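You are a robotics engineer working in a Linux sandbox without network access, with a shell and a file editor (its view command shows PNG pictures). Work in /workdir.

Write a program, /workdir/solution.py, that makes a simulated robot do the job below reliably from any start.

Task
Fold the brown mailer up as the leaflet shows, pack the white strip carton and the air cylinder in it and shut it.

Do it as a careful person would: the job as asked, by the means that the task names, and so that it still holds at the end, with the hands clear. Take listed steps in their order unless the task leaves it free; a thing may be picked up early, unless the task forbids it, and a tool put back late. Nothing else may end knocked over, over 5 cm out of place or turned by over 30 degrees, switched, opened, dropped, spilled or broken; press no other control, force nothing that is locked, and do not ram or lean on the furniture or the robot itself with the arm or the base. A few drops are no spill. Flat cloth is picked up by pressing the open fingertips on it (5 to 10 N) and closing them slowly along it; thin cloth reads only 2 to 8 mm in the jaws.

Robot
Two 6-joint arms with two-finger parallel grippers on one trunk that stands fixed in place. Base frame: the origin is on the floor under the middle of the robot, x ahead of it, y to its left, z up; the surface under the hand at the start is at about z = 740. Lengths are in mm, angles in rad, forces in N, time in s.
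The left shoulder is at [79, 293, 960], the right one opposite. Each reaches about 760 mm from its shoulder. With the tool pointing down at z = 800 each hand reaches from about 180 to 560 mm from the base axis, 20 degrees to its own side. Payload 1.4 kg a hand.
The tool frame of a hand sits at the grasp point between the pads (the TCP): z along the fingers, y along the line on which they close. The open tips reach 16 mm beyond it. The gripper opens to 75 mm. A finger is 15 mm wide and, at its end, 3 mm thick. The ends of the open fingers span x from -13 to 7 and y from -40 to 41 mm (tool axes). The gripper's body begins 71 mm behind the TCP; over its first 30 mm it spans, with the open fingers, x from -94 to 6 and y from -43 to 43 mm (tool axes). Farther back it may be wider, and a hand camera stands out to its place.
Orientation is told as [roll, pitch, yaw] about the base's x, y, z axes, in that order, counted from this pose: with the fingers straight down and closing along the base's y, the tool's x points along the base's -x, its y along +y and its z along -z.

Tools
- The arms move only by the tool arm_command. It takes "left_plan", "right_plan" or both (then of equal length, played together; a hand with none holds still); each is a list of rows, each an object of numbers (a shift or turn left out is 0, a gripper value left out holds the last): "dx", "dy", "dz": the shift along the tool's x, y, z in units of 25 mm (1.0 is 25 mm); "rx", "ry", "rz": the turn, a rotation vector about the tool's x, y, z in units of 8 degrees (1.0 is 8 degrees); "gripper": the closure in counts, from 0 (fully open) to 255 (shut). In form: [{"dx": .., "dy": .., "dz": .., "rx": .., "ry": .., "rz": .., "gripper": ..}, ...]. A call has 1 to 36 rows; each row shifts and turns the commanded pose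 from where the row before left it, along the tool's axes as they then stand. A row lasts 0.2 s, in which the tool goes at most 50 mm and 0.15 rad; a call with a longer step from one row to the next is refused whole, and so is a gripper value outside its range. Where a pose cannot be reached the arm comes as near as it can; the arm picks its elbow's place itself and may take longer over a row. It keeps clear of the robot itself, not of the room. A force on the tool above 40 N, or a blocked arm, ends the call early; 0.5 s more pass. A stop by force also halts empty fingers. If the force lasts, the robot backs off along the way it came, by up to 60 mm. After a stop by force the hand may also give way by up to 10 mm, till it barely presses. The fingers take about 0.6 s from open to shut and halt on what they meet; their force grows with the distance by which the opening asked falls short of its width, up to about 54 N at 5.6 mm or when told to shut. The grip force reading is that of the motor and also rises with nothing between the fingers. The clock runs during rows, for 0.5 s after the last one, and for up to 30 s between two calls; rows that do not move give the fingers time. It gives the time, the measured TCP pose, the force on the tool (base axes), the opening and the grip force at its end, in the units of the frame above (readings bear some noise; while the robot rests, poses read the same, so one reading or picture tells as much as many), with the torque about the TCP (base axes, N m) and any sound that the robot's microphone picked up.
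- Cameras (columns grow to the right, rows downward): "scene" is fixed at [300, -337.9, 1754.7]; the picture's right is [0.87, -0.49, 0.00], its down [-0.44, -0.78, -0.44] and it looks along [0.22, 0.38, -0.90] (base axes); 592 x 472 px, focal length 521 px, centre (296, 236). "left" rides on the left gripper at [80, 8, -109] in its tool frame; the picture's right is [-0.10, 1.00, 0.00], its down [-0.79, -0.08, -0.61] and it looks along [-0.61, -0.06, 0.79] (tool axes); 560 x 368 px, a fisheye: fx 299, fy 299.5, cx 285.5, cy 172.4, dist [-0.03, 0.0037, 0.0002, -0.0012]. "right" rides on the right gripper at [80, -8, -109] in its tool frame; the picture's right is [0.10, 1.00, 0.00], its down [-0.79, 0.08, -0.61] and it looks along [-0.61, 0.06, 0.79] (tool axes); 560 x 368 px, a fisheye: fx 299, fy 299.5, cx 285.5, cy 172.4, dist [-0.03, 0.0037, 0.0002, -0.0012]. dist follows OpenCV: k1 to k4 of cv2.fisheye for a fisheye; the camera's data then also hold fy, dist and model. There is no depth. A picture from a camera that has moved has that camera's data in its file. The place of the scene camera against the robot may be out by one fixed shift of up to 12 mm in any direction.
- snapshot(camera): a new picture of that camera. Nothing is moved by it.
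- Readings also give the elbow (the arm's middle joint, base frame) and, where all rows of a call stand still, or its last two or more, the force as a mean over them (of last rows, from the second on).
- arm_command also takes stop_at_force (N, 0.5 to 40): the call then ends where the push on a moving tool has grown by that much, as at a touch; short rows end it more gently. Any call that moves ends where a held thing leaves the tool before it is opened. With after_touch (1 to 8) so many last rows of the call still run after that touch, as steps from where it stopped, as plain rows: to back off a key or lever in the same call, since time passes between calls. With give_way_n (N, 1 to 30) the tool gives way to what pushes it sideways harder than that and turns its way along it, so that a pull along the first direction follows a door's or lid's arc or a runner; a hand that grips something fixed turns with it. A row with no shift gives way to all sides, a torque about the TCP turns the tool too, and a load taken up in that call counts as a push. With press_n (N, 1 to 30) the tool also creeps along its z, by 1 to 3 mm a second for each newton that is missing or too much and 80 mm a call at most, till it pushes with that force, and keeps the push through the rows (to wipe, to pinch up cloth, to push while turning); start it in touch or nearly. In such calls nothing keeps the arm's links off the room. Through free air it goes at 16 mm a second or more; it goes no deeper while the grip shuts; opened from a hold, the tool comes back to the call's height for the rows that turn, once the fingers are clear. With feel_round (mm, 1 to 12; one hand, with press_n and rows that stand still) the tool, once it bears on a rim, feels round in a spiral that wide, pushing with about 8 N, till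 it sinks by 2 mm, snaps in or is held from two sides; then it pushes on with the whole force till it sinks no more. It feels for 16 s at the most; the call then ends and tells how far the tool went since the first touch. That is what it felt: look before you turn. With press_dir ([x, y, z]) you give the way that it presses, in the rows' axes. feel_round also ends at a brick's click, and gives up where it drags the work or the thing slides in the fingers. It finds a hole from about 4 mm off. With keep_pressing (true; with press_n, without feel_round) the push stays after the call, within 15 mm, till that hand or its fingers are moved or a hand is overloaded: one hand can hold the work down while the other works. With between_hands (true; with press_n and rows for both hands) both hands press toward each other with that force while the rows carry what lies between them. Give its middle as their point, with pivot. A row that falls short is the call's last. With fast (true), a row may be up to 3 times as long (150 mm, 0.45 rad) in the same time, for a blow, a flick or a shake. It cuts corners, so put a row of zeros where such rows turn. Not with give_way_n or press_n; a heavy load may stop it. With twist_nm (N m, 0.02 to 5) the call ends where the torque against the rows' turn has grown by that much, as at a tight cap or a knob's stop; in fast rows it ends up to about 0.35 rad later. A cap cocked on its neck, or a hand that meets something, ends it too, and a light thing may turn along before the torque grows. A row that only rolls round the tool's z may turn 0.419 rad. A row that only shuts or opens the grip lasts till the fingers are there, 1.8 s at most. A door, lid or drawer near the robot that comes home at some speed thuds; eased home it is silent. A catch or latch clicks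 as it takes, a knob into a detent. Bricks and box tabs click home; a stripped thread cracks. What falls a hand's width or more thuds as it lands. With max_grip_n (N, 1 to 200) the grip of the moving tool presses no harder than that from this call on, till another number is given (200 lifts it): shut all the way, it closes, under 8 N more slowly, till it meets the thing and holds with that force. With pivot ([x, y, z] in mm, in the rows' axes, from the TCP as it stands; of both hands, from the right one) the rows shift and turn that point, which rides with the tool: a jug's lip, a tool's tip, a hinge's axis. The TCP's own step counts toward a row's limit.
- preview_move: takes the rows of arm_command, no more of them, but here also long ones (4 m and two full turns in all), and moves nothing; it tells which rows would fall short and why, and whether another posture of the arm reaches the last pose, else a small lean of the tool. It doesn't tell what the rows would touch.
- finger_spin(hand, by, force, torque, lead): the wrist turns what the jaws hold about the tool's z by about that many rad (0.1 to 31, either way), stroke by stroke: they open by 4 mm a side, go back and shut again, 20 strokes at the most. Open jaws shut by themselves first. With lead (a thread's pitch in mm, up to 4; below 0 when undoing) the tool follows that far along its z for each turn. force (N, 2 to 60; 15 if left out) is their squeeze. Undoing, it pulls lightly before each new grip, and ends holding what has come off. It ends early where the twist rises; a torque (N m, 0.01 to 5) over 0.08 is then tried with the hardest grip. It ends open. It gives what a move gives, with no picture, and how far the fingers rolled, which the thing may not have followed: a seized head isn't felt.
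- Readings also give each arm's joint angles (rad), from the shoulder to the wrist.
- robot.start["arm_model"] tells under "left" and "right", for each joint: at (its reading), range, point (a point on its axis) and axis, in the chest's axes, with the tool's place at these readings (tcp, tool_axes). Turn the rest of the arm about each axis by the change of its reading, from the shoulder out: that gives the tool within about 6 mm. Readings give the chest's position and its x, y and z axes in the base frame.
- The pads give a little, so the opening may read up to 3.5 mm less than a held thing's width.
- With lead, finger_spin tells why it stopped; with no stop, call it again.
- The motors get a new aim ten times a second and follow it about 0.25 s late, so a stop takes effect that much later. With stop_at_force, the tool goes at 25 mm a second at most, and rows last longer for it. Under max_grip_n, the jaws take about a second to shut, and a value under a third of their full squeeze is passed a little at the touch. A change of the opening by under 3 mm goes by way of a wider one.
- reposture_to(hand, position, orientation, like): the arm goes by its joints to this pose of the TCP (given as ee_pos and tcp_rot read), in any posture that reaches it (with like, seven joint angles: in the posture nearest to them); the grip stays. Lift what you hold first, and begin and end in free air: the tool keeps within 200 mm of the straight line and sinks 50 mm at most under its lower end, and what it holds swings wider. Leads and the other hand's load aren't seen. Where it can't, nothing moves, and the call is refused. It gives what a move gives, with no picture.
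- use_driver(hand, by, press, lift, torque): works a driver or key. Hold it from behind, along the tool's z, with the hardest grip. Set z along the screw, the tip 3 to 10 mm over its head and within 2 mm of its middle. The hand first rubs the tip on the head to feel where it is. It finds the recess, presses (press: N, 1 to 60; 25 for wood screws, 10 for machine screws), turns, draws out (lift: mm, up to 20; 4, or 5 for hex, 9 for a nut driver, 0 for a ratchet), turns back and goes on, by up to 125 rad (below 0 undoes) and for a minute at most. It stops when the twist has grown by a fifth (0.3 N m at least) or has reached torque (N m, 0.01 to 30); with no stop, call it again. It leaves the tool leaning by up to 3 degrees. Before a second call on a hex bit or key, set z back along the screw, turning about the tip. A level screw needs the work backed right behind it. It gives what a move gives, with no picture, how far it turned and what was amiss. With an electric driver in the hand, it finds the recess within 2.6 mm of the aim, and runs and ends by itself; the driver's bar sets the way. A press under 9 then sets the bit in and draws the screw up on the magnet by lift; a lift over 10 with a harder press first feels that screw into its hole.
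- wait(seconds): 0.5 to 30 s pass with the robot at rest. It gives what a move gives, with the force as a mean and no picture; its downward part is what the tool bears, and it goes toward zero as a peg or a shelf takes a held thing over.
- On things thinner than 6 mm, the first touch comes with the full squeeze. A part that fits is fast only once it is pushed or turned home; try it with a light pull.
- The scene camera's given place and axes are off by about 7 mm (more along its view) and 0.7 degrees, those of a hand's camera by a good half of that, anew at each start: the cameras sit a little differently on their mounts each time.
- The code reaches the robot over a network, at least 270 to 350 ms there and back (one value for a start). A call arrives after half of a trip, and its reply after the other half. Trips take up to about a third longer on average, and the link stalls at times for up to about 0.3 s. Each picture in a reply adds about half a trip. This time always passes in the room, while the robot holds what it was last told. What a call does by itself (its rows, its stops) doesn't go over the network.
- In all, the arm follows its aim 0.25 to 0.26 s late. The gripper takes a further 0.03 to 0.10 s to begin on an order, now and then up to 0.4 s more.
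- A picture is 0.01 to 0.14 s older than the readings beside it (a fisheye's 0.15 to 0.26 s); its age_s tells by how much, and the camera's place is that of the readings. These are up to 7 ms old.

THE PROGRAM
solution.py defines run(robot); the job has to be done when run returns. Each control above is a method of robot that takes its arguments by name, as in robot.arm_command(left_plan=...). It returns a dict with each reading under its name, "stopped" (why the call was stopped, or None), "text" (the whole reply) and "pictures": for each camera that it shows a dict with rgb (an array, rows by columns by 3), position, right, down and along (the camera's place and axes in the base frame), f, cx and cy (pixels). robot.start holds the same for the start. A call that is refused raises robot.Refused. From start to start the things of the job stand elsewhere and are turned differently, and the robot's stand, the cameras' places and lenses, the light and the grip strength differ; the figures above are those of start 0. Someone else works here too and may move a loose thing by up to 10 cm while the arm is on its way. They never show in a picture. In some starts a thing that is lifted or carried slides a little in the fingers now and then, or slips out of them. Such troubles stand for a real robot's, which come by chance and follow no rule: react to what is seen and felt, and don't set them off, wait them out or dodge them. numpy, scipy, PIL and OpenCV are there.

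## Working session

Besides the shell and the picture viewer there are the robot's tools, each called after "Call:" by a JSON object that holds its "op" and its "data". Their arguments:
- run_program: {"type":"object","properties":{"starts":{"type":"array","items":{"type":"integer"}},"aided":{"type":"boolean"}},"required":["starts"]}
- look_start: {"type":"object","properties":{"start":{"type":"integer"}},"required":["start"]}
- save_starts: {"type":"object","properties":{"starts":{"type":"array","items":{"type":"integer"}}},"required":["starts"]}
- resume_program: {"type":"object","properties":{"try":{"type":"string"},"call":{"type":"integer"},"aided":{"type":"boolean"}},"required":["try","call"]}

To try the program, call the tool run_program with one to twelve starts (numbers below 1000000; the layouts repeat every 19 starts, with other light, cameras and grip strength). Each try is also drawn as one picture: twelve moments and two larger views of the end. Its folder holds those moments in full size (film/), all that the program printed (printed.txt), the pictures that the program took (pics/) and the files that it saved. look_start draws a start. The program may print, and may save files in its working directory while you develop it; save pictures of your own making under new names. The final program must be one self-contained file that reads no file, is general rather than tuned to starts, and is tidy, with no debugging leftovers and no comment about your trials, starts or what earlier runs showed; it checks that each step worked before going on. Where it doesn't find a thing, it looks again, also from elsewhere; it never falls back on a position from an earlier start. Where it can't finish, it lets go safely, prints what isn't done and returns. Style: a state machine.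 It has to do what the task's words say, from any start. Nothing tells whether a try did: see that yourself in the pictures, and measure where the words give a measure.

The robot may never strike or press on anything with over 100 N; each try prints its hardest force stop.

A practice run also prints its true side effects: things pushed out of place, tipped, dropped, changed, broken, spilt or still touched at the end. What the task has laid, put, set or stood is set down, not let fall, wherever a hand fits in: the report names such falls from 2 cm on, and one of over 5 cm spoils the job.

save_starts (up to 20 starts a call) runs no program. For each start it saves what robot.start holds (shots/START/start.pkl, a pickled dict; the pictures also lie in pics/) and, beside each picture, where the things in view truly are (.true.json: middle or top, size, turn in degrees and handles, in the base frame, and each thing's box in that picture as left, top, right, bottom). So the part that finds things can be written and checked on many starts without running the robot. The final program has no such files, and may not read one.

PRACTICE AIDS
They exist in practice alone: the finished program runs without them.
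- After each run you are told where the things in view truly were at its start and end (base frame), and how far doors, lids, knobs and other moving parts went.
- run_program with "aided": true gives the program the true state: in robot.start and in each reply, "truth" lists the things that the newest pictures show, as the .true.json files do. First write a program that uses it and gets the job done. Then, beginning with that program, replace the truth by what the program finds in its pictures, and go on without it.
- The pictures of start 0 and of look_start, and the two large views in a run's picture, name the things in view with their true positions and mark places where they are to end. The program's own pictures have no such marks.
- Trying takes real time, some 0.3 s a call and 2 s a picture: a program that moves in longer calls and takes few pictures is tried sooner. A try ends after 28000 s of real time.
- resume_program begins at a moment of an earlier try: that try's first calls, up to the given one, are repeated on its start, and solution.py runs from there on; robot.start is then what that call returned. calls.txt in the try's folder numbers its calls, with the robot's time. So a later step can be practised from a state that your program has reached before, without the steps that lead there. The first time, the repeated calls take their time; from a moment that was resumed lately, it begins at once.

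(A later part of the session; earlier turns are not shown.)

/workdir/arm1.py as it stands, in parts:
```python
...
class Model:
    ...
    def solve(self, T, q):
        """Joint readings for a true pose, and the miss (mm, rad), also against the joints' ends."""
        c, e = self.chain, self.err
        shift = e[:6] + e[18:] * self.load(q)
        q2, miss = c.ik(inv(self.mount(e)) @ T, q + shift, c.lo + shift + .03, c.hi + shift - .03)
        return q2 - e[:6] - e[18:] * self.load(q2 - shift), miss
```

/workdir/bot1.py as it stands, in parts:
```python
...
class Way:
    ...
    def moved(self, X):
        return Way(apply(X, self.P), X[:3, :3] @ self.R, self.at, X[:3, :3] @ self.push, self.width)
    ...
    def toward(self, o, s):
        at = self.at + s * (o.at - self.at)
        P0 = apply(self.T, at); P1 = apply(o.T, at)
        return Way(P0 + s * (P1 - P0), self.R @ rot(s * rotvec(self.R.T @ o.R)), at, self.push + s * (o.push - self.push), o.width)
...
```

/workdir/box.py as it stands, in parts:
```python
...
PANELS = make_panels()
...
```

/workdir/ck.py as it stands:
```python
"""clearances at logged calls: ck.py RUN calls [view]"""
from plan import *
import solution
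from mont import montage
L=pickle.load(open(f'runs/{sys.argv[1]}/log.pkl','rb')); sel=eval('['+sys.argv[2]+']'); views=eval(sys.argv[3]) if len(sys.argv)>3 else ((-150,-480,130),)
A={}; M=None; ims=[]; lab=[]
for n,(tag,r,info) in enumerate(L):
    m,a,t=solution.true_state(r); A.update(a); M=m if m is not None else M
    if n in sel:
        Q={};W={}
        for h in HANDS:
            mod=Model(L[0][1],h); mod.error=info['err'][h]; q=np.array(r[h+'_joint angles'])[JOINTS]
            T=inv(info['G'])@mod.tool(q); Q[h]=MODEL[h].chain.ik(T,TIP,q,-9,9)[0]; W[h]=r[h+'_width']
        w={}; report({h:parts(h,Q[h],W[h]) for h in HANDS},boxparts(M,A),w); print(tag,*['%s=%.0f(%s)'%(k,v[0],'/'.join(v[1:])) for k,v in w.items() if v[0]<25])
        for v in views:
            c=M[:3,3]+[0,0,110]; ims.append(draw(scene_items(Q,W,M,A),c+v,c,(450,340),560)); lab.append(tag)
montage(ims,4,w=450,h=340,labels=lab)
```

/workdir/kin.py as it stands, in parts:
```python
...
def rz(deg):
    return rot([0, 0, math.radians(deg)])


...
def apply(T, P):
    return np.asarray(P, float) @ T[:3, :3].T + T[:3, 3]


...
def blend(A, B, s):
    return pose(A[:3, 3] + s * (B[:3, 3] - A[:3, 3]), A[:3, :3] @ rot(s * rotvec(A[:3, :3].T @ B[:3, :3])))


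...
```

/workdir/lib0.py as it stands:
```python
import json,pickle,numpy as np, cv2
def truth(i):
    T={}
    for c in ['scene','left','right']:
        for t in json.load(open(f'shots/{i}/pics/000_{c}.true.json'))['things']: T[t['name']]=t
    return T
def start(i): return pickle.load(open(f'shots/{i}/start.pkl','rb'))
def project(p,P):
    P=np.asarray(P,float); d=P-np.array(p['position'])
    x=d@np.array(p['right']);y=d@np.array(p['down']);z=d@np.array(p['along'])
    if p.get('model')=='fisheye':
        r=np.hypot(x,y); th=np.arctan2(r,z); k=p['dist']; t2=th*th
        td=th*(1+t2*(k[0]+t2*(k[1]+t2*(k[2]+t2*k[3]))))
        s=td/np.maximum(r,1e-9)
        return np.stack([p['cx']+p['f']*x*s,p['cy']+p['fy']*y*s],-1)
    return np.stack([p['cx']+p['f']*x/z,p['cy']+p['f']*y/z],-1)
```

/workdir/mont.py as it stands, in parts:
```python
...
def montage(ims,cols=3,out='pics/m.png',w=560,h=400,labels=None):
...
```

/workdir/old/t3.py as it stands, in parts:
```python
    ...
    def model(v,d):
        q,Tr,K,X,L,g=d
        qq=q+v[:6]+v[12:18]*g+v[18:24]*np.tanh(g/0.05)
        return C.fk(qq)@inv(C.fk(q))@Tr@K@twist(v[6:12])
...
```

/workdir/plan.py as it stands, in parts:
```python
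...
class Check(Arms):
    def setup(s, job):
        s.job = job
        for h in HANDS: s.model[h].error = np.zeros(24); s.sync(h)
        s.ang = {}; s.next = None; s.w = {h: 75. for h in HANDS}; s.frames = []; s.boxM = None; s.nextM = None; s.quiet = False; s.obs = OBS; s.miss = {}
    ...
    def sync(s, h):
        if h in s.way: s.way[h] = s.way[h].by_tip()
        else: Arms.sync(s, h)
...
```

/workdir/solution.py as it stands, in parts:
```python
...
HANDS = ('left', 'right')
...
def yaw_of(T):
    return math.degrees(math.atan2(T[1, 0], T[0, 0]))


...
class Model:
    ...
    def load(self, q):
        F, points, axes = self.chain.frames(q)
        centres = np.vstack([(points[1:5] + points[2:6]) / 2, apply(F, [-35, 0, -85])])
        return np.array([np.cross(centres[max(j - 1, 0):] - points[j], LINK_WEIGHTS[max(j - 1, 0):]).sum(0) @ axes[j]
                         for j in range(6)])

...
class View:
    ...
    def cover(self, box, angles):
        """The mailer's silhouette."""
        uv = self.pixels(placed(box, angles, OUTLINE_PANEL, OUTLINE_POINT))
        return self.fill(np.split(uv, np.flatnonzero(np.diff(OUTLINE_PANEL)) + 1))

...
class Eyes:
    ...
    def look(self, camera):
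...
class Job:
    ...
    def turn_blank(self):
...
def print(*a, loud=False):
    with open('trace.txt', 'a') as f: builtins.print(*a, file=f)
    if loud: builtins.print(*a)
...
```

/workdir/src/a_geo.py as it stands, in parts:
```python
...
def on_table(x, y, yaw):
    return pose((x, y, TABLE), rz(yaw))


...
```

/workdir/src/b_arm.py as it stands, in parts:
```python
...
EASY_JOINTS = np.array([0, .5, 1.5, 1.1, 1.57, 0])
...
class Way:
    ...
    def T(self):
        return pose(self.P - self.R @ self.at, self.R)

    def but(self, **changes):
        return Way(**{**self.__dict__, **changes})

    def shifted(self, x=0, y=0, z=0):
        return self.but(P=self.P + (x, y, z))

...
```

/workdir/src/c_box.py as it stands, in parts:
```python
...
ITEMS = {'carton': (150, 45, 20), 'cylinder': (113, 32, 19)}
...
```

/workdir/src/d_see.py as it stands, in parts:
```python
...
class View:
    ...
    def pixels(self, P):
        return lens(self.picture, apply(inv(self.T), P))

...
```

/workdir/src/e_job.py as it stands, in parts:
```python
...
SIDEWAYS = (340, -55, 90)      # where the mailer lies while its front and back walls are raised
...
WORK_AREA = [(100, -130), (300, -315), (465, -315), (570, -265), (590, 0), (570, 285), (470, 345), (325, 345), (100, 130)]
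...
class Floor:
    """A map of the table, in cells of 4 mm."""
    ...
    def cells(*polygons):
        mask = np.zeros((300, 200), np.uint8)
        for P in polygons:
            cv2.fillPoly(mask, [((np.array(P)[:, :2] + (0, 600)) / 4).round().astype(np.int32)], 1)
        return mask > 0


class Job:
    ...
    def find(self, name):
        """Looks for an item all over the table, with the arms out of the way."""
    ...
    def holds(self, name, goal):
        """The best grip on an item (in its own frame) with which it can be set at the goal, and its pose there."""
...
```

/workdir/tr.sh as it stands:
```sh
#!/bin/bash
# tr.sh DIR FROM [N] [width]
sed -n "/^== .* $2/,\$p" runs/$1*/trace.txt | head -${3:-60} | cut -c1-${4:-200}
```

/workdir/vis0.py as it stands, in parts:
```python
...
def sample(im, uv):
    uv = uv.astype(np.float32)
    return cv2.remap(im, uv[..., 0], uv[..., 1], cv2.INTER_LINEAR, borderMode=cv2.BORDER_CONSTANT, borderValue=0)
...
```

```bash
cd /workdir; c() { sed -E 's/sd\([^)]*\)//; s/(left|right) hand out of reach, approached as far as the arm can:/OOR/; s/ [LR][FB]e=[0-9]+(~[0-9]+\/[0-9?]+)?//g; s/ [LR][oti]=[0-9]+~[0-9]+\/[0-9?]+//g' | grep -v 'anchor\|stand_asi\|let_go\|scene$\|^TROUBLE' | cut -c1-170; }; echo 19; sed -n '/^== .* clear_table/,/^== .* turn_blank/p' runs/057_start19/trace.txt | c | head -42; echo 25; grep -B5 -A3 -m1 TROUBLE runs/057_start25/trace.txt | c; echo 27; sed -n '/^== .* clear_table/,/^== .* turn_blank/p' runs/057_start27/trace.txt | c | grep 'item\|park'; ./tr.sh 057_start27 'pack carton' 40 | c
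```

```text
19
== 35 clear_table t=75 01:11:43
   item carton 0.88 (628,-295,-52) err(0.8,3.0,0.3)
   item cylinder 0.90 (554,361,-73) err(-10.4,-3.0,-0.2)
park carton [ 585. -300.] 25.0
38 pick:9 r(249,-151,100)d(-1,-3,-1)F(-8,-6,-2)w75
39 look_at:2 #17 right
   item carton 0.85 (627,-294,-52) err(-0.9,2.9,0.3)
40 pick:18 r(290,-170,7)d(-3,-3,-3)F(5,4,-2)w75
41 pick:19 r(290,-170,7)d(-0,-2,1)F(1,1,0)w44
42 transfer:9 r(290,-170,42)d(-5,-3,-12)F(5,3,-3)w44
43 transfer:19 r(290,-170,92)d(-7,-6,-11)F(5,3,-2)w44
44 transfer:20 r(290,-170,92)d(-7,-5,-11)F(2,2,-2)w44
45 set_down:3 r(290,-170,7)d(-4,-4,1)F(6,3,5)w44
46 set_down:4 r(290,-170,7)d(1,-2,-1)F(1,1,-0)w75
47 set_down:5 r(290,-170,102)d(-6,-4,-3)F(-4,-2,-1)w75
clear_table: a pose is out of the right arm's reach
   see 0.99 M(432,4,-26.8) err(0.2,-0.0,-0.0) 
== 53 clear_table t=149 01:13:50
   item carton 0.88 (619,-297,-52) err(1.0,3.4,0.3)
   item cylinder 0.90 (554,361,-73) err(-10.4,-3.0,-0.2)
park carton [ 585. -300.] 25.0
56 pick:9 r(242,-157,100)d(3,-2,3)F(6,4,1)w75
57 look_at:2 #21 right
   item carton 0.86 (622,-299,-52) err(4.0,4.8,0.3)
58 pick:18 r(306,-185,7)d(3,1,6)F(-4,-2,1)w75
59 pick:19 r(306,-185,7)d(0,-1,-0)F(-0,0,-0)w45
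60 transfer:9 r(306,-185,42)d(-6,-3,-14)F(-2,-1,-2)w45
61 transfer:19 r(306,-185,92)d(-10,-4,-12)F(-4,-2,-0)w45
62 transfer:20 r(306,-185,92)d(-9,-5,-11)F(0,0,-2)w45
63 set_down:3 r(306,-185,7)d(-4,-1,-1)F(-2,-1,2)w45
64 set_down:4 r(306,-185,7)d(-2,-0,-1)F(-0,-1,-0)w75
65 set_down:5 r(306,-185,102)d(-6,-4,-4)F(0,0,-1)w75
clear_table: a pose is out of the right arm's reach
clear_table: a pose is out of the right arm's reach
clear_table: a pose is out of the right arm's reach
   see 0.99 M(432,4,-26.8) err(0.2,-0.1,-0.0) 
== 73 clear_table t=201 01:15:06
   item carton 0.87 (611,-300,-52) err(1.7,2.3,0.3)
   item cylinder 0.90 (554,361,-73) err(-10.4,-3.0,-0.2)
park carton [ 585. -300.] 25.0
76 pick:9 r(236,-163,100)d(1,0,1)F(2,0,0)w75
77 look_at:2 #25 right
25
57 set_down:5 l(350,70,102)d(-4,-1,-5)F(-2,1,-1)w62
== 57 turn_blank t=158 01:13:33
58 drag:16 l(265,0,13)d(1,-3,5)F(-3,2,2)w0 r(-90,-127,13)d(1,0,2)F(-3,-1,2)w0 M(302,124,33.5 t0 z1)
59 drag:17 l(265,0,3)d(-2,-0,1)F(3,-3,4)w0 r(-90,-127,3)d(0,0,-0)F(0,-0,6)w0
60 drag:18 l(43,44,3)d(14,-2,1)F(0,-1,-0)w0 r(10,-331,3)d(-36,31,-1)F(-1,-1,1)w0 M(319,5,71.2 t0 z1) stopped: stopped in row 22 (left hand): the force on the tool passed 
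turn_blank: a move was cut short (stopped in row 22 (left hand): the force on the tool passed its limit at 40 N (the readings are from after the stop); the commanded pose
27
   item carton 0.87 (681,-247,-177) err(3.5,1.4,-0.8)
   item cylinder 0.92 (614,232,60) err(-9.7,1.2,0.2)
park cylinder [535. 340.] -25.0
   item cylinder 0.92 (573,256,-163) err(-11.8,1.4,0.2)
   item cylinder 0.88 (572,258,-163) err(-11.6,-0.3,0.2)
== 445 pack carton t=1082 01:32:17
446 rise:7 l(-45,200,130)d(-1,-1,-0)F(2,1,0)w0 r(-45,-200,130)d(-1,-0,-4)F(-4,-0,-1)w28
449 pick:9 r(184,-276,100)d(-1,2,2)F(-1,-1,-0)w75 M(410,18,1.0) flap=-1 lid=7
450 look_at:2 #44 right M(410,18,0.9) Ro=90
   item carton 0.83 (677,-250,-177) err(8.0,4.1,-0.8)
451 pick:18 r(267,-276,7)d(3,1,8)F(-2,0,1)w75 B=84
452 pick:19 r(267,-276,7)d(1,0,-0)F(3,-0,0)w45
453 transfer:9 r(267,-276,42)d(-9,0,-17)F(0,0,-2)w45
454 transfer:10 r(-10,-230,48)d(-2,-4,-4)F(1,1,1)w45 Ri=100 Rt=79
455 transfer:11 r(7,0,27)d(-2,-3,-2)F(-1,0,1)w45 B=84
456 set_down:3 r(7,0,13)d(-4,-4,3)F(-1,-1,5)w45 M(410,19,0.9)
457 set_down:4 r(7,0,13)d(0,-2,2)F(-1,-2,1)w53
458 set_down:5 r(7,0,108)d(-1,-1,-4)F(3,2,-0)w53 flap=-1
459 pack:11 r(-29,-0,95)d(-0,-1,1)F(-1,-3,-0)w0
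460 pack:12 r(-29,-0,12)d(1,2,4)F(-0,-0,0)w0
461 pack:13 r(7,-0,12)d(-1,2,3)F(-4,-4,1)w0 M(425,19,0.7)
462 pack:14 r(-10,-0,95)d(-1,-2,-4)F(-1,-2,-1)w0 flap=-1
463 pack:16 r(-10,-45,110)d(-2,-2,-2)F(2,2,1)w75 Lw=1
464 look_at:2 #45 right M(425,19,0.5)
   item carton 0.75 (434,22,-89) err(3.1,2.6,-0.3)
465 pack:18 r(-40,-170,120)d(-1,-0,1)F(3,2,0)w0 M(425,19,1.0) Li=100 Lo=90 Lw=1
466 rise:7 l(-45,200,130)d(-0,-0,-0)F(0,-1,0)w0 r(-45,-200,130)d(-1,1,-0)F(5,-0,0)w0
   see 0.84 M(418,22,1.1) err(-1.7,0.4,-0.7)  F=86~1/? B=83~1/? lid=7~2/? Ri=90~7
== 467 pack carton t=1130 01:32:53
468 slide:4 r(-62,0,38)d(-0,-1,4)F(-4,-5,0)w40 M(425,19,0.7) B=84 F=84
469 slide:5 r(-62,0,38)d(0,-0,4)F(0,0,1)w3g58 M(423,19,0.5 t0 z1) Li=101 lid=7
470 slide:8 r(-106,-4,38)d(7,3,5)F(4,5,2)w3g58 M(387,15,0.0 t0 z1) Lw=1
471 slide:10 r(-62,0,38)d(3,1,4)F(0,0,0)w40 M(387,15,0.0)
472 slide:11 r(-115,0,100)d(-1,1,-0)F(2,4,0)w40 lid=7
473 rise:7 l(-45,200,130)d(1,0,-1)F(2,1,1)w0 r(-45,-200,130)d(-2,1,1)F(0,0,2)w40
   see 1.01 M(379,17,0.4) err(-2.8,0.5,-0.4)  F=87~1/? B=81~1/? lid=9~2/? Ri=90~7
477 pick:9 r(57,-62,100)d(5,0,7)F(-0,-2,1)w75 M(392,64,24.0) Rw=-3
478 look_at:2 #48 right flap=-1 lid=9
   item carton 0.59 (419,90,-49) err(-5.1,27.7,16.7)
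```

```bash
cd /workdir; for s in 25 28 32 35 36 19; do echo "-- $s"; ./tr.sh 057_start$s 'pack carton' 70 | grep 'set_down:3\|pack:13\|item\|^==\|TROUBLE' | sed -E 's/ [LR][FB]e=[0-9]+//g' | cut -c1-130 | head -13; done; python3 ck.py 057_start25 59,60 '((-10,-480,30),)'; grep -A3 -m1 '^60 ' runs/057_start25/calls.txt | cut -c1-300
```

```text
-- 25
== 302 pack carton t=784 01:27:35
   item carton 0.85 (534,-314,-154) err(3.7,1.4,0.3)
312 set_down:3 r(7,-20,13)d(-6,-4,0)F(-1,0,4)w45 M(412,18,1.3)
317 pack:13 r(7,0,12)d(-0,2,3)F(0,1,1)w0 M(412,18,1.4)
   item carton 0.77 (435,14,-89) err(-0.2,2.1,0.3)
== 323 pack carton t=828 01:28:19
== 323 pack cylinder t=828 01:28:19
   item cylinder 0.89 (540,369,-26) err(-10.1,1.8,-0.7)
333 set_down:3 l(-19,20,11)d(-4,3,-3)F(1,-0,3)w32 M(412,18,1.1)
   item cylinder 0.87 (380,12,-93) err(-11.3,-0.3,-1.2)
== 340 pack cylinder t=863 01:28:55
== 340 wing left t=863 01:28:55
== 355 wing left t=904 01:29:50
-- 28
== 292 pack carton t=783 01:27:22
   item carton 0.88 (583,-296,-154) err(0.7,2.1,-0.5)
302 set_down:3 r(7,-0,13)d(-6,-4,-0)F(2,1,0)w45 M(401,16,0.9)
307 pack:13 r(7,-0,12)d(0,0,3)F(-2,-2,0)w0 M(402,16,0.9)
   item carton 0.75 (425,6,-90) err(1.6,2.2,-0.0)
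== 313 pack carton t=828 01:28:06
== 313 pack cylinder t=828 01:28:06
   item cylinder 0.88 (502,396,-36) err(-10.4,-1.6,-0.5)
323 set_down:3 l(-19,-0,11)d(-3,-0,-0)F(-1,1,2)w32 M(401,16,0.5) Lt=77
   item cylinder 0.88 (374,10,-90) err(-8.5,-2.7,-0.0)
== 330 pack cylinder t=864 01:28:40
== 330 wing left t=864 01:28:40
== 345 wing left t=905 01:29:32
-- 32
== 293 pack carton t=772 01:27:47
   item carton 0.87 (554,-307,24) err(1.8,1.1,-0.7)
303 set_down:3 r(7,-0,13)d(-5,-4,-1)F(1,1,4)w45
308 pack:13 r(7,0,12)d(-2,1,3)F(-1,-1,0)w0
   item carton 0.72 (425,6,87) err(-2.3,-1.5,-0.2)
   item carton 0.84 (423,9,87) err(0.2,0.6,-0.2)
== 319 pack carton t=826 01:28:39
325 pack:13 r(7,0,12)d(0,3,3)F(-1,-2,1)w0 M(394,13,1.9)
   item carton 0.71 (426,6,86) err(-2.1,-0.7,-1.7)
   item carton 0.84 (426,9,87) err(0.3,-0.4,-0.2)
== 336 pack carton t=865 01:29:15
342 pack:13 r(7,0,12)d(1,1,3)F(1,2,-1)w0 M(395,13,1.9)
   item carton 0.71 (428,5,86) err(-3.3,-2.0,-1.7)
-- 35
== 303 pack carton t=800 01:28:42
   item carton 0.83 (554,-318,-156) err(3.8,3.8,0.2)
313 set_down:3 r(7,-0,13)d(-4,-1,0)F(1,2,5)w44
318 pack:13 r(7,0,12)d(1,2,2)F(-3,-2,-0)w0 M(399,9,0.0)
   item carton 0.76 (433,13,-92) err(2.1,2.7,-1.3)
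== 324 pack carton t=844 01:29:23
== 324 pack cylinder t=844 01:29:23
   item cylinder 0.90 (508,355,158) err(-13.6,1.7,-0.3)
334 set_down:3 l(-19,-0,11)d(-3,1,2)F(-1,2,3)w32
   item cylinder 0.88 (377,12,-92) err(-12.4,1.8,0.7)
== 341 pack cylinder t=880 01:30:00
== 341 wing left t=880 01:30:00
== 356 wing left t=920 01:30:45
-- 36
== 300 pack carton t=770 01:27:22
   item carton 0.84 (446,-400,137) err(0.9,-0.6,-0.6)
318 set_down:3 r(7,0,13)d(-4,-2,-1)F(1,1,4)w45
323 pack:13 r(7,0,12)d(0,1,3)F(-2,-1,1)w0 M(382,19,0.3)
   item carton 0.75 (410,13,-90) err(2.3,0.5,0.4)
== 329 pack carton t=838 01:28:25
== 329 pack cylinder t=838 01:28:25
   item cylinder 0.90 (529,338,-26) err(-6.5,-1.9,-0.1)
339 set_down:3 l(-19,0,11)d(-3,2,-3)F(0,0,2)w32
   item cylinder 0.86 (356,14,-90) err(-7.2,0.0,0.4)
== 346 pack cylinder t=874 01:29:02
== 346 wing left t=874 01:29:02
-- 19
== 565 pack carton t=1367 01:38:59
   item carton 0.87 (584,-298,24) err(4.9,-2.8,0.3)
575 set_down:3 r(7,-0,13)d(-8,-4,1)F(0,-1,4)w44
580 pack:13 r(7,-0,12)d(-0,2,4)F(2,3,-0)w0 M(404,22,2.3)
   item carton 0.74 (416,17,92) err(-0.7,-1.7,0.3)
== 586 pack carton t=1411 01:39:48
599 pack:13 r(7,-0,12)d(-3,-1,10)F(-5,-5,4)w0 M(374,18,0.4)
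   item carton 0.74 (386,12,88) err(-0.9,-2.6,0.3)
== 605 pack carton t=1453 01:40:33
610 pack:13 r(7,0,12)d(1,0,3)F(2,4,-1)w0 M(377,18,0.2)
   item carton 0.74 (409,12,90) err(-2.0,-2.3,-0.2)
== 616 pack carton t=1474 01:40:56
== 616 pack cylinder t=1474 01:40:56
go 59 drag:17 l-tip=-1(tip+/flap) r-tip=-0(tip+/right front ear)
go 60 drag:18 l-tip=1(tip+/lid) r-tip=3(tip+/right front ear)
60 169.2 s arm_command
61 171.1 s arm_command
62 173.0 s arm_command
63 175.8 s arm_command
```

```bash
cd /workdir; cat > rp.py <<'E'
"""replay helpers: a Job as it stood at a logged call"""
from plan import *
import solution as SOL, functools
@functools.lru_cache(3)
def log(run): return pickle.load(open(f'/workdir/runs/{run}/log.pkl','rb'))
def at(run, n, check=False):
    L=log(run); tag,r,info=L[n]
    class R(Fake):
        def __init__(s): s.start=L[0][1]; s.r=dict(r); s.r['stopped']=None; s.r['text']=''
        def snapshot(s,camera): return s.r
    job=Job(R()); a=job.arms; a.reading=job.arms.robot.r
    for h in HANDS: a.model[h].error=info['err'][h].copy(); a.sync(h)
    job.eyes.scene=info['scene']; job.box=info['box'].copy(); job.angles=dict(info['angles'])
    if check:
        a.__class__=Check; err={h:a.model[h].error for h in HANDS}; a.setup(job); a.ang=dict(job.angles)
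        for h in HANDS: a.model[h].error=err[h]; a.w[h]=r[h+'_width']
    return job
def clutter(run):
    L=log(run); k=next(k for k,l in enumerate(L) if l[0].startswith('snap') and 'scene' in l[1]['pictures']); c=next(l[2] for l in L[1:] if l[2]['G'] is not None)
    j=at(run,k); j.eyes.scene=c['scene']; v=j.eyes.look('scene')
    return cv2.dilate(((v.card > 0) > cv2.dilate(v.cover(c['box'], {}), np.ones((9, 9)))).astype(np.uint8), np.ones((5, 5))) > 0
E
cat > q1.py <<'E'
from rp import *
j=at('057_start25',57,True); print(j.box[:2,3],yaw_of(j.box))
import plan; plan.VERBOSE=True
j.see=lambda *a,**k:None
j.turn_blank()
L=log('057_start25')
for n in (59,60): print([ (h,np.round(L[n][1][h+'_ee_pos']),np.round(L[n][1][h+'_joint angles'],2)) for h in HANDS])
print(L[60][1]['stopped'])
print([(t['name'],np.round(t.get('centre',t.get('top',[0])))) for t in L[0][1]['truth'] if 'mailer' not in t['name']])
E
python3 q1.py
```

```text
[295.6 120. ] 33.19112613633493
 0 161.5 drag:16     
 1 163.2 drag:17     
 2 168.5 drag:18     
 3 170.6 drag:19     
 4 172.9 drag:20     
[('left', array([518., 266., 761.]), array([0.1, 0.9, 0. , 1.5, 0.6, 1.6, 0. ])), ('right', array([292., -20., 761.]), array([0.8, 0.7, 0. , 1.8, 0.6, 1.6, 0.4]))]
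[('left', array([325., 184., 759.]), array([0.4, 0.5, 0. , 2.1, 0.4, 1.6, 0.2])), ('right', array([ 443., -135.,  758.]), array([0.3, 0.9, 0. , 1.4, 0.8, 1.5, 0.2]))]
stopped in row 22 (left hand): the force on the tool passed its limit at 40 N (the readings are from after the stop); the commanded pose is now the measured one
[('white strip carton', array([ 429., -245.,  750.])), ('air cylinder', array([419., 320., 752.]))]
```

View /workdir/runs/057_start25/film.png

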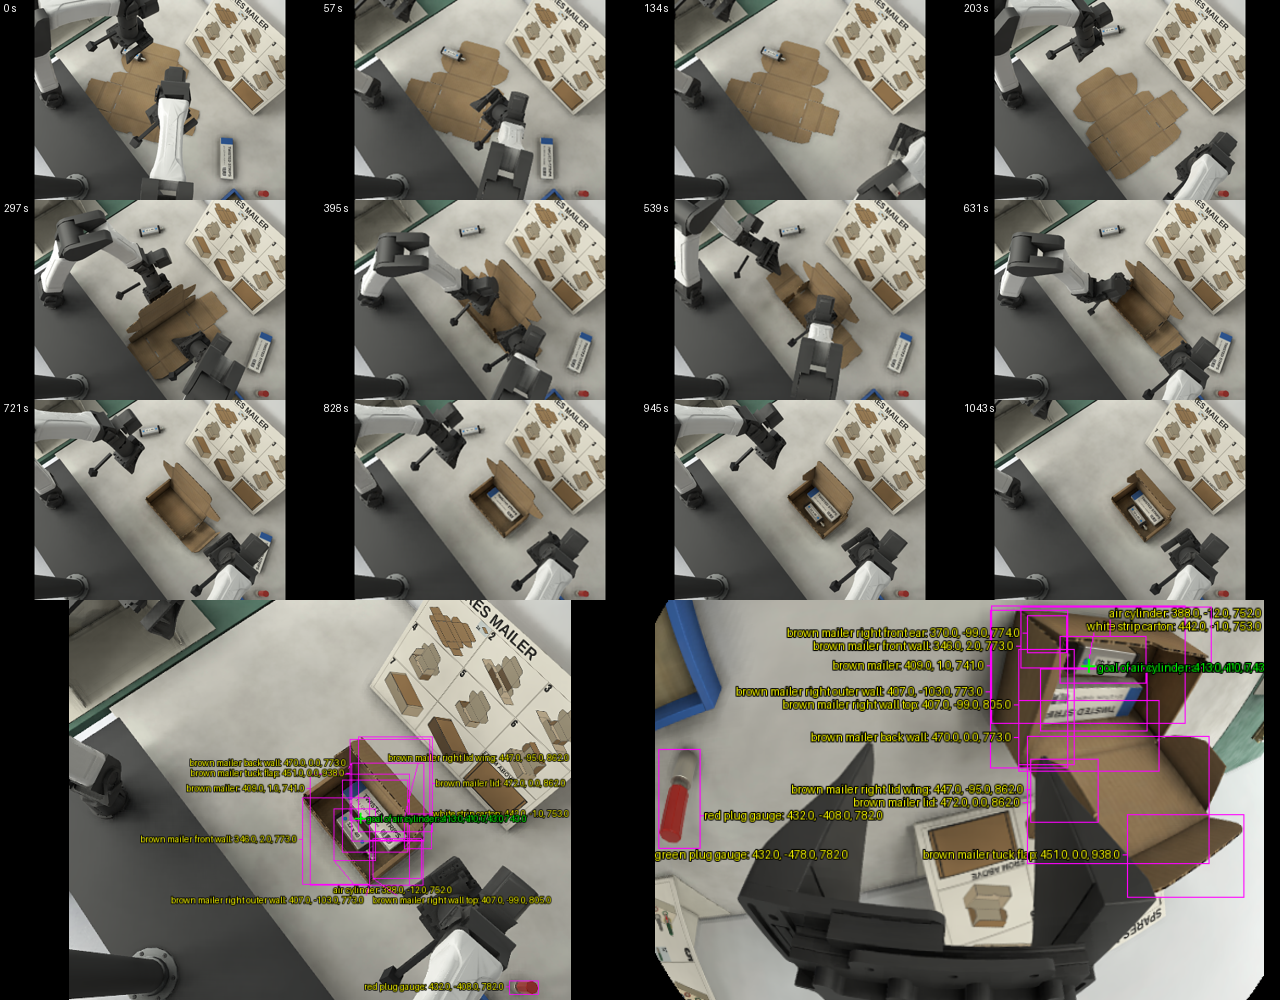

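```bash
cd /workdir; cat > q2.py <<'E'
from rp import *
from mont import montage
ims=[]
for run in sys.argv[1:]:
    L=log(run); k=[k for k,l in enumerate(L) if l[0].startswith('snap') and 'scene' in l[1]['pictures'] and l[2]['G'] is not None][0]
    j=at(run,k); j.overview=lambda: j.eyes.look('scene'); j.eyes.clutter=clutter(run)
    for n in ITEMS: j.find(n)
    stops = [blend(j.box, on_table(*SIDEWAYS), s) for s in np.linspace(0, 1, 25)]
    panels = [np.c_[o, np.zeros(len(o))] for _, _, _, o in PANELS.values()]
    needed = Floor.cells(WORK_AREA) | ndimage.binary_dilation(Floor.cells(*[apply(T, P) for T in stops for P in panels]), iterations=5)
    v=j.eyes.look('scene'); top=sample(v.picture['rgb'],v.pixels(Floor.POINTS.reshape(-1,3)).reshape(300,200,2)).copy()
    clear=j.eyes.clear(Floor.POINTS.reshape(-1,3)).reshape(300,200)
    top[~clear]//=2
    top[needed^ndimage.binary_erosion(needed)]=(255,0,0)
    ims.append(np.ascontiguousarray(top.transpose(1,0,2)[::-1,::-1])); print(run,j.box[:2,3],yaw_of(j.box),{n:(T[:2,3],round(yaw_of(T))) for n,T in j.items.items()})
montage(ims,2,w=750,h=500,labels=sys.argv[1:])
E
python3 q2.py 057_start29 057_start32 057_start19 057_start27; sed -n '/^== .* clear_table/,/^== .* turn_blank/p' runs/057_start32/trace.txt | grep 'item\|park'; grep -m3 TROUBLE runs/057_start32/trace.txt | cut -c1-250
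```

```text
   item carton 0.87 (486,-276,-21) err(-0.6,0.3,0.3)
   item cylinder 0.88 (225,333,-95) err(-8.7,1.3,-0.7)
park carton [ 555. -315.] 25.0
   item carton 0.85 (485,-275,-23) err(-1.9,0.3,-1.2)
TROUBLE 405 pack cylinder a pose is out of the left arm's reach (row 1 (row 1: the arm would meet the robot's body; short by 2 [('pack', 1553), ('transfer', 1127), ('pick', 1090)]
TROUBLE 421 pack cylinder row 1 steps farther than a row can; nothing moved [('pack', 1553), ('transfer', 1127), ('pick', 1079)]
TROUBLE 434 pack cylinder a pose is out of the left arm's reach (row 5 (row 5: the arm would meet the robot's body; short by 2 [('pack', 1553), ('transfer', 1127), ('pick', 1079)]Traceback (most recent call last):
  File "/workdir/q2.py", line 12, in <module>
    clear=j.eyes.clear(Floor.POINTS.reshape(-1,3)).reshape(300,200)
          ~~~~~~~~~~~~^^^^^^^^^^^^^^^^^^^^^^^^^^^^
  File "src", line 742, in clear
  File "src", line 515, in sample
cv2.error: OpenCV(4.12.0) /io/opencv/modules/imgproc/src/imgwarp.cpp:1713: error: (-215:Assertion failed) dst.cols < SHRT_MAX && dst.rows < SHRT_MAX && src.cols < SHRT_MAX && src.rows < SHRT_MAX in function 'remap'
```

View /workdir/pics/m.png

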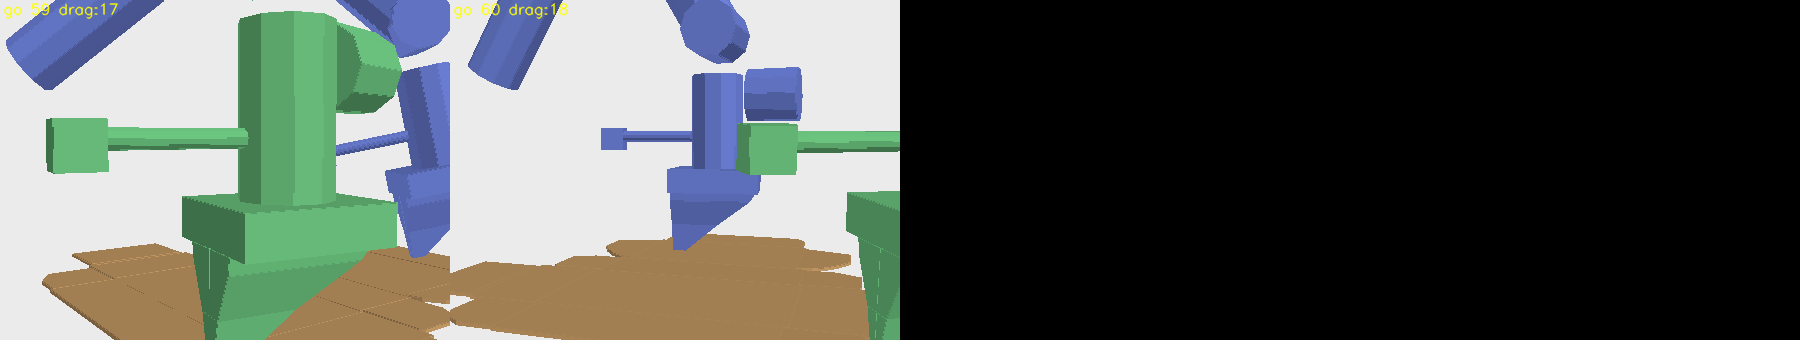

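```bash
cd /workdir; sed -i 's/clear=j.eyes.clear(Floor.POINTS.reshape(-1,3)).reshape(300,200)/clear=np.array([j.eyes.clear(row) for row in Floor.POINTS])/' q2.py; python3 q2.py 057_start29 057_start32 057_start19 057_start27;  ./tr.sh 057_start32 'pack cylinder' 14 | cut -c1-230
```

```text
057_start29 [ 415.5 -205.2] 17.83760885308221 {'carton': (array([ 607.9, -375.8]), 15), 'cylinder': (array([567.8, 233.4]), 120)}
057_start32 [239.6  -0.3] 6.245010284178092 {'carton': (array([ 486.3, -275.7]), -21), 'cylinder': (array([225.1, 333.2]), -95)}
057_start19 [432.3   4.4] -26.835447935261932 {'carton': (array([ 627.8, -295.3]), -52), 'cylinder': (array([554.4, 360.6]), -73)}
057_start27 [381.7 -58.3] 5.794683605318199 {'carton': (array([ 680.9, -246.8]), -177), 'cylinder': (array([613.7, 231.6]), 60)}
== 399 pack cylinder t=1008 01:31:19
400 anchor:6 left(-0.2,0.9,1.5) t=1010.4
401 anchor:6 right(-0.1,0.2,-1.5) t=1011.4
402 pick:9 l(-159,368,100)d(2,-1,0)F(-0,0,-0)w74 M(397,13,1.8) B=84 flap=-1 F=84 lid=7
403 look_at:2 #54 left
   item cylinder 0.86 (226,339,-95) err(-14.7,2.2,-0.7)
404 pick:18 l(-162,329,7)d(1,8,56)F(0,1,0)w74 LFe=90 left hand out of reach, approached as far as the arm can: row 3 (row 3: the arm would meet the robot's body; short by 15.0 mm and 0.0 rad)
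405 pick:18 l(-162,329,7)d(1,8,56)F(0,1,1)w74 left hand out of reach, approached as far as the arm can: row 1 (row 1: the arm would meet the robot's body; short by 28.0 mm and 0.0 rad)
TROUBLE 405 pack cylinder a pose is out of the left arm's reach (row 1 (row 1: the arm would meet the robot's body; short by 2 [('pack', 1553), ('transfer', 1127), ('pick', 1090)]
pack cylinder: a pose is out of the left arm's reach (row 1 (row 1: the arm would meet the robot's body; short by 28.0 mm and 0.0 rad))
406 let_go:6 l(-162,338,108)d(-1,0,-2)F(-0,-0,-1)w74
407 let_go:6 r(-56,-215,171)d(-2,-1,-2)F(1,0,-1)w0g42 M(397,13,2.0) LFe=90
408 stand_asi:9 l(-88,335,260)d(-2,-1,-2)F(-2,0,-4)w74 M(397,13,1.8) B=84 Lw=1
409 stand_asi:10 l(-86,397,305)d(-0,-1,-1)F(1,1,0)w74
```

View /workdir/pics/m.png

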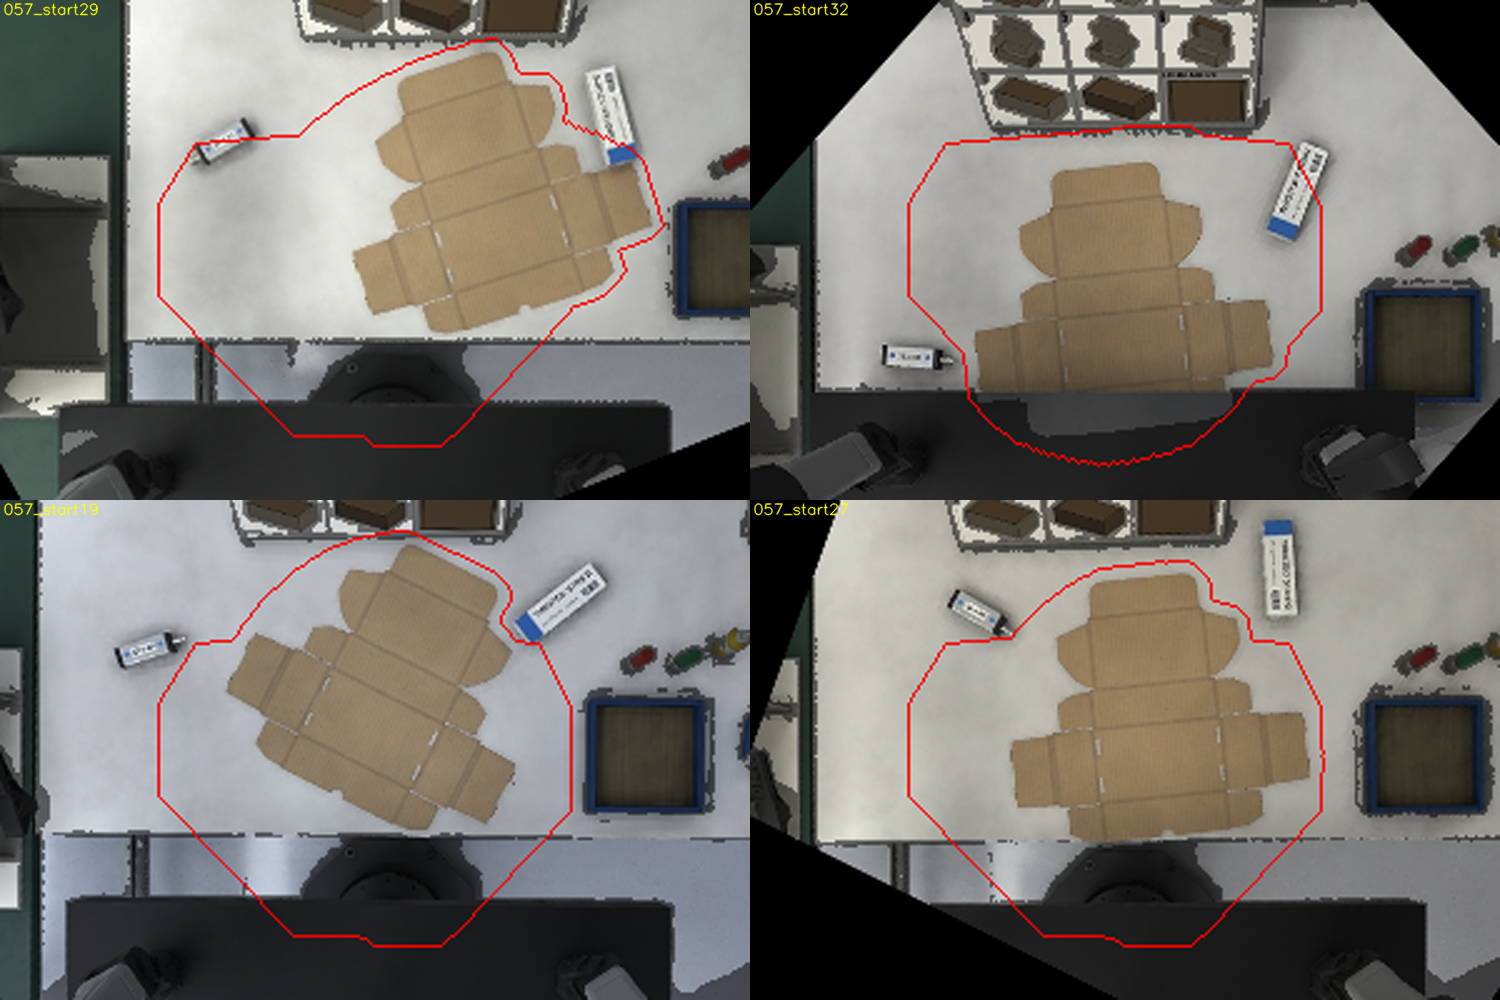

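```bash
cd /workdir; cat > q3.py <<'E'
from rp import *
j=at('057_start19',42); a=j.arms; h='right'
j.items={'carton':on_table(627,-294,-52)}; j.eyes.clear=lambda P,m=0: np.ones(len(P),bool)
goal=on_table(585,-300,25)
g,T=j.holds('carton',goal); print(g.P,g.R.round(2),yaw_of(T))
here=a.way[h]; way=g.moved(T).shifted(z=35); m=a.model[h]
print(a.q[h], m.solve(way,EASY_JOINTS), m.chain.lo, m.chain.hi)
half=here.toward(way,.5)
for w in (half,half.but(R=half.R@rz(180))): print(w.R[:,2],m.solve(w,a.q[h]))
E
python3 q3.py; grep -h 'TROUBLE' runs/057_start19/trace.txt | head -2 | cut -c1-250
```

```text
[0. 0. 7.] [[-0.9  0.   0.5]
 [ 0.   1.   0. ]
 [-0.5  0.  -0.9]] 25.0
[0.  1.4 0.4 1.2 1.8 1. ] (array([-0.1,  0.8,  1.5,  0.4,  1.3, -0.4]), (np.float64(7.864816048108825e-05), np.float64(1.396684903407862e-05))) [-2.6 -1.5  0.  -1.5  0.  -2.1] [3.  2.1 3.1 1.5 3.1 2.1]
[ 0.4 -0.  -0.9] (array([0. , 0.9, 1.2, 0.6, 1.6, 0.3]), (np.float64(1.596812691214196e-05), np.float64(3.1351840131590503e-06)))
[ 0.4 -0.  -0.9] (array([-0.3,  1.3,  0.9,  1.1,  0.9,  2. ]), (np.float64(3.6730897171212638), np.float64(1.227437787385944)))
TROUBLE 47 clear_table a pose is out of the right arm's reach [('clear_table', 1159), ('transfer', 1133), ('travel', 419)]
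TROUBLE 65 clear_table a pose is out of the right arm's reach [('clear_table', 1159), ('transfer', 1133), ('travel', 419)]
```

```bash
cd /workdir; cat > q3.py <<'E'
from rp import *
run='057_start19'
L=log(run); k=[k for k,l in enumerate(L) if l[0].startswith('snap') and 'scene' in l[1]['pictures'] and l[2]['G'] is not None][0]
j0=at(run,k); j0.overview=lambda: j0.eyes.look('scene'); j0.eyes.clutter=clutter(run)
for n in ITEMS: j0.find(n)
j=at(run,42); a=j.arms; h='right'; j.eyes.wide=j0.eyes.wide
j.items={'carton':on_table(627.8,-295.3,-52)}
goal=on_table(585,-300,25)
g,T=j.holds('carton',goal); print(g.P,g.R.round(2),yaw_of(T))
here=g.moved(j.items['carton']).shifted(z=35); way=g.moved(T).shifted(z=35); m=a.model[h]
q=a.q[h]
for s in np.linspace(0,1,8): q,miss=m.solve(here.toward(way,s),q); print(np.round(q,2).tolist(),np.round(miss,2).tolist())
E
python3 q3.py
```

```text
[-20.   0.   7.] [[-1.   0.   0.3]
 [ 0.   1.   0. ]
 [-0.3  0.  -1. ]] 25.0
[0.04, 1.41, 0.24, 1.3, 1.76, 1.01] [0.1, 0.02]
[0.03, 1.41, 0.24, 1.3, 1.72, 0.81] [0.14, 0.02]
[0.02, 1.16, 0.73, 0.99, 1.68, 0.61] [0.0, 0.0]
[0.01, 1.1, 0.86, 0.91, 1.64, 0.42] [0.0, 0.0]
[0.0, 1.05, 0.95, 0.85, 1.58, 0.22] [0.0, 0.0]
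[-0.01, 1.01, 1.03, 0.81, 1.53, 0.02] [0.0, 0.0]
[-0.02, 0.98, 1.09, 0.79, 1.48, -0.17] [0.0, 0.0]
[-0.03, 0.96, 1.13, 0.79, 1.43, -0.37] [0.0, 0.0]
```

```bash
cd /workdir; c() { sed -E 's/sd\([^)]*\)//; s/(left|right) hand out of reach, approached as far as the arm can:/OOR/; s/ [LR][FB]e=[0-9]+(~[0-9]+\/[0-9?]+)?//g; s/ [LR][oti]=[0-9]+~[0-9]+\/[0-9?]+//g' | grep -v 'anchor\|stand_asi\|let_go\|scene$\|^TROUBLE' | cut -c1-170; }; for s in 25 28; do echo "-- $s"; grep -B3 -A14 -m1 '^== .* flap' runs/057_start$s/trace.txt | c; done; python3 - <<'E'
import pickle,glob
for d in sorted(glob.glob('runs/057*')):
    L=pickle.load(open(d+'/log.pkl','rb'))
    print(d[-2:],[(t.split()[-1],round(min(r['left_width'],r['right_width']) if 'pinch' not in t else min(w for w in (r['left_width'],r['right_width']) if w>.5 ) if max(r['left_width'],r['right_width'])>.5 else 0,1), round(r['left_grasp_force'])) for t,r,i in L if 'flap:12' in t or 'pinch:3' in t][:9])
E
```

```text
-- 25
   see 0.83 M(399,13,0.7) err(-0.7,-0.9,-0.4)  F=82~1/? B=87~1/? Lw=80~1/80 Rw=84~25/82
   see 0.78 M(399,13,0.7) err(-0.7,-1.0,-0.5)  F=82~1/? B=88~2/? Lw=80~1/80 Rw=32~25/82
== 370 wing right t=945 01:30:42
== 370 flap t=945 01:30:42
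373 flap:11 l(63,73,219)d(0,2,-2)F(3,1,-1)w40 flap=-1 lid=6
374 flap:12 l(63,73,219)d(-2,2,-2)F(-1,-1,-0)w2 M(405,18,1.0 t0 z1) flap=-2
375 flap:15 l(9,73,172)d(-5,2,-2)F(-2,1,5)w2 M(406,18,-1.0) flap=83 Lo=90 lid=18
377 flap:17
378 flap:19 l(29,73,203)d(-3,1,-2)F(-0,-1,0)w2 M(408,17,1.0) flap=48 lid=10 Ri=100
379 flap:20 l(29,73,203)d(-2,1,-1)F(0,-1,-0)w20 lid=9
380 flap:21 l(15,200,225)d(0,0,-0)F(-4,-1,-2)w40 M(408,17,0.6) F=83
381 rise:7 l(-45,200,130)d(-0,-0,-0)F(4,1,-0)w40 r(-45,-200,130)d(1,0,-0)F(1,-0,0)w60 M(408,17,1.0) Li=102
   see 0.87 M(402,12,0.3) err(-0.3,-1.0,-0.8)  F=83~1/? B=86~1/? lid=7~2/? flap=52~4/? Lw=80~1/80 Rw=84~7/82
   see 0.87 M(402,12,0.3) err(-0.3,-1.1,-0.9)  F=83~1/? B=86~1/? lid=7~2/? flap=16~1/? Lw=80~1/80 Rw=84~7/82
-- 28
   see 0.83 M(390,9,-0.9) err(-3.7,-0.8,0.1)  F=89~1/? B=84~1/? lid=9~2/? Lw=84~2/84 Rw=83~24/82
   see 0.84 M(390,10,-0.9) err(-3.7,-0.4,0.1)  F=89~1/? B=83~1/? lid=9~2/? Lw=84~2/84 Rw=64~3/82
== 375 wing right t=988 01:31:13
== 375 flap t=988 01:31:13
378 flap:11 l(59,73,219)d(1,1,-1)F(2,0,0)w40 flap=-1 lid=6
379 flap:12 l(59,73,219)d(1,1,-1)F(1,0,0)w2
380 flap:15 l(8,73,169)d(-2,2,-3)F(-3,1,4)w2 M(400,12,-2.0) flap=83 Lo=90 lid=19
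382 flap:17
383 flap:19 l(26,73,201)d(-2,-0,-2)F(0,-0,-0)w2 M(400,11,-1.0) flap=48 lid=11 Ri=101
384 flap:20 l(26,73,201)d(-1,-0,-1)F(-0,-0,-0)w20 lid=9
385 flap:21 l(15,200,225)d(-1,0,0)F(-5,0,-2)w40 M(400,11,-0.8) F=83
386 rise:7 l(-45,200,130)d(-0,1,0)F(3,1,1)w40 r(-45,-200,130)d(-0,1,0)F(0,-0,-0)w60 M(400,11,-1.0)
   see 0.83 M(394,8,-0.8) err(-3.3,-0.3,0.1)  F=88~1/? B=83~1/? lid=13~2/? flap=50~6/? Lw=83~2/84 Rw=67~2/82
   see 0.84 M(394,8,-0.8) err(-3.3,-0.2,0.1)  F=88~1/? B=83~1/? lid=13~2/? flap=4~1/? Lw=83~2/84 Rw=67~2/82
19 [('pinch:3', 2.1, 54), ('pinch:3', 2.1, 54), ('pinch:3', 2.1, 54), ('pinch:3', 2.2, 39), ('pinch:3', 2.1, 40), ('pinch:3', 0, 39), ('pinch:3', 0, 41), ('pinch:3', 0, 37), ('pinch:3', 0, 41)]
22 [('pinch:3', 1.9, 54), ('pinch:3', 2.1, 55), ('pinch:3', 2.0, 55)]
25 [('pinch:3', 2.3, 55), ('pinch:3', 2.3, 55), ('pinch:3', 2.0, 55), ('pinch:3', 1.9, 40), ('flap:12', 2.1, 55), ('flap:12', 0.3, 42), ('flap:12', 0.3, 43)]
27 [('pinch:3', 2.4, 58), ('pinch:3', 2.3, 58), ('pinch:3', 2.3, 58), ('pinch:3', 2.1, 40), ('pinch:3', 0, 40), ('pinch:3', 0, 40), ('pinch:3', 0, 39), ('pinch:3', 0, 41), ('pinch:3', 0, 45)]
28 [('pinch:3', 2.1, 58), ('pinch:3', 2.1, 58), ('pinch:3', 1.9, 58), ('pinch:3', 2.0, 45), ('flap:12', 1.9, 58), ('flap:12', 0.0, 44), ('flap:12', 0.0, 44), ('flap:12', 0.0, 45), ('flap:12', 0.0, 45)]
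29 []
30 [('pinch:3', 2.1, 56), ('pinch:3', 2.1, 56), ('pinch:3', 2.3, 56)]
32 [('pinch:3', 2.1, 57), ('pinch:3', 2.1, 57), ('pinch:3', 2.3, 57), ('pinch:3', 2.1, 40)]
34 [('pinch:3', 2.0, 52), ('pinch:3', 2.0, 52), ('pinch:3', 2.0, 52)]
35 [('pinch:3', 1.9, 60), ('pinch:3', 1.9, 60), ('pinch:3', 2.0, 60), ('pinch:3', 1.9, 43), ('flap:12', 1.8, 60)]
36 [('pinch:3', 1.9, 56), ('pinch:3', 1.9, 56), ('pinch:3', 2.3, 56), ('pinch:3', 2.1, 43), ('flap:12', 1.9, 56)]
37 [('pinch:3', 2.2, 50), ('pinch:3', 2.2, 50)]
```

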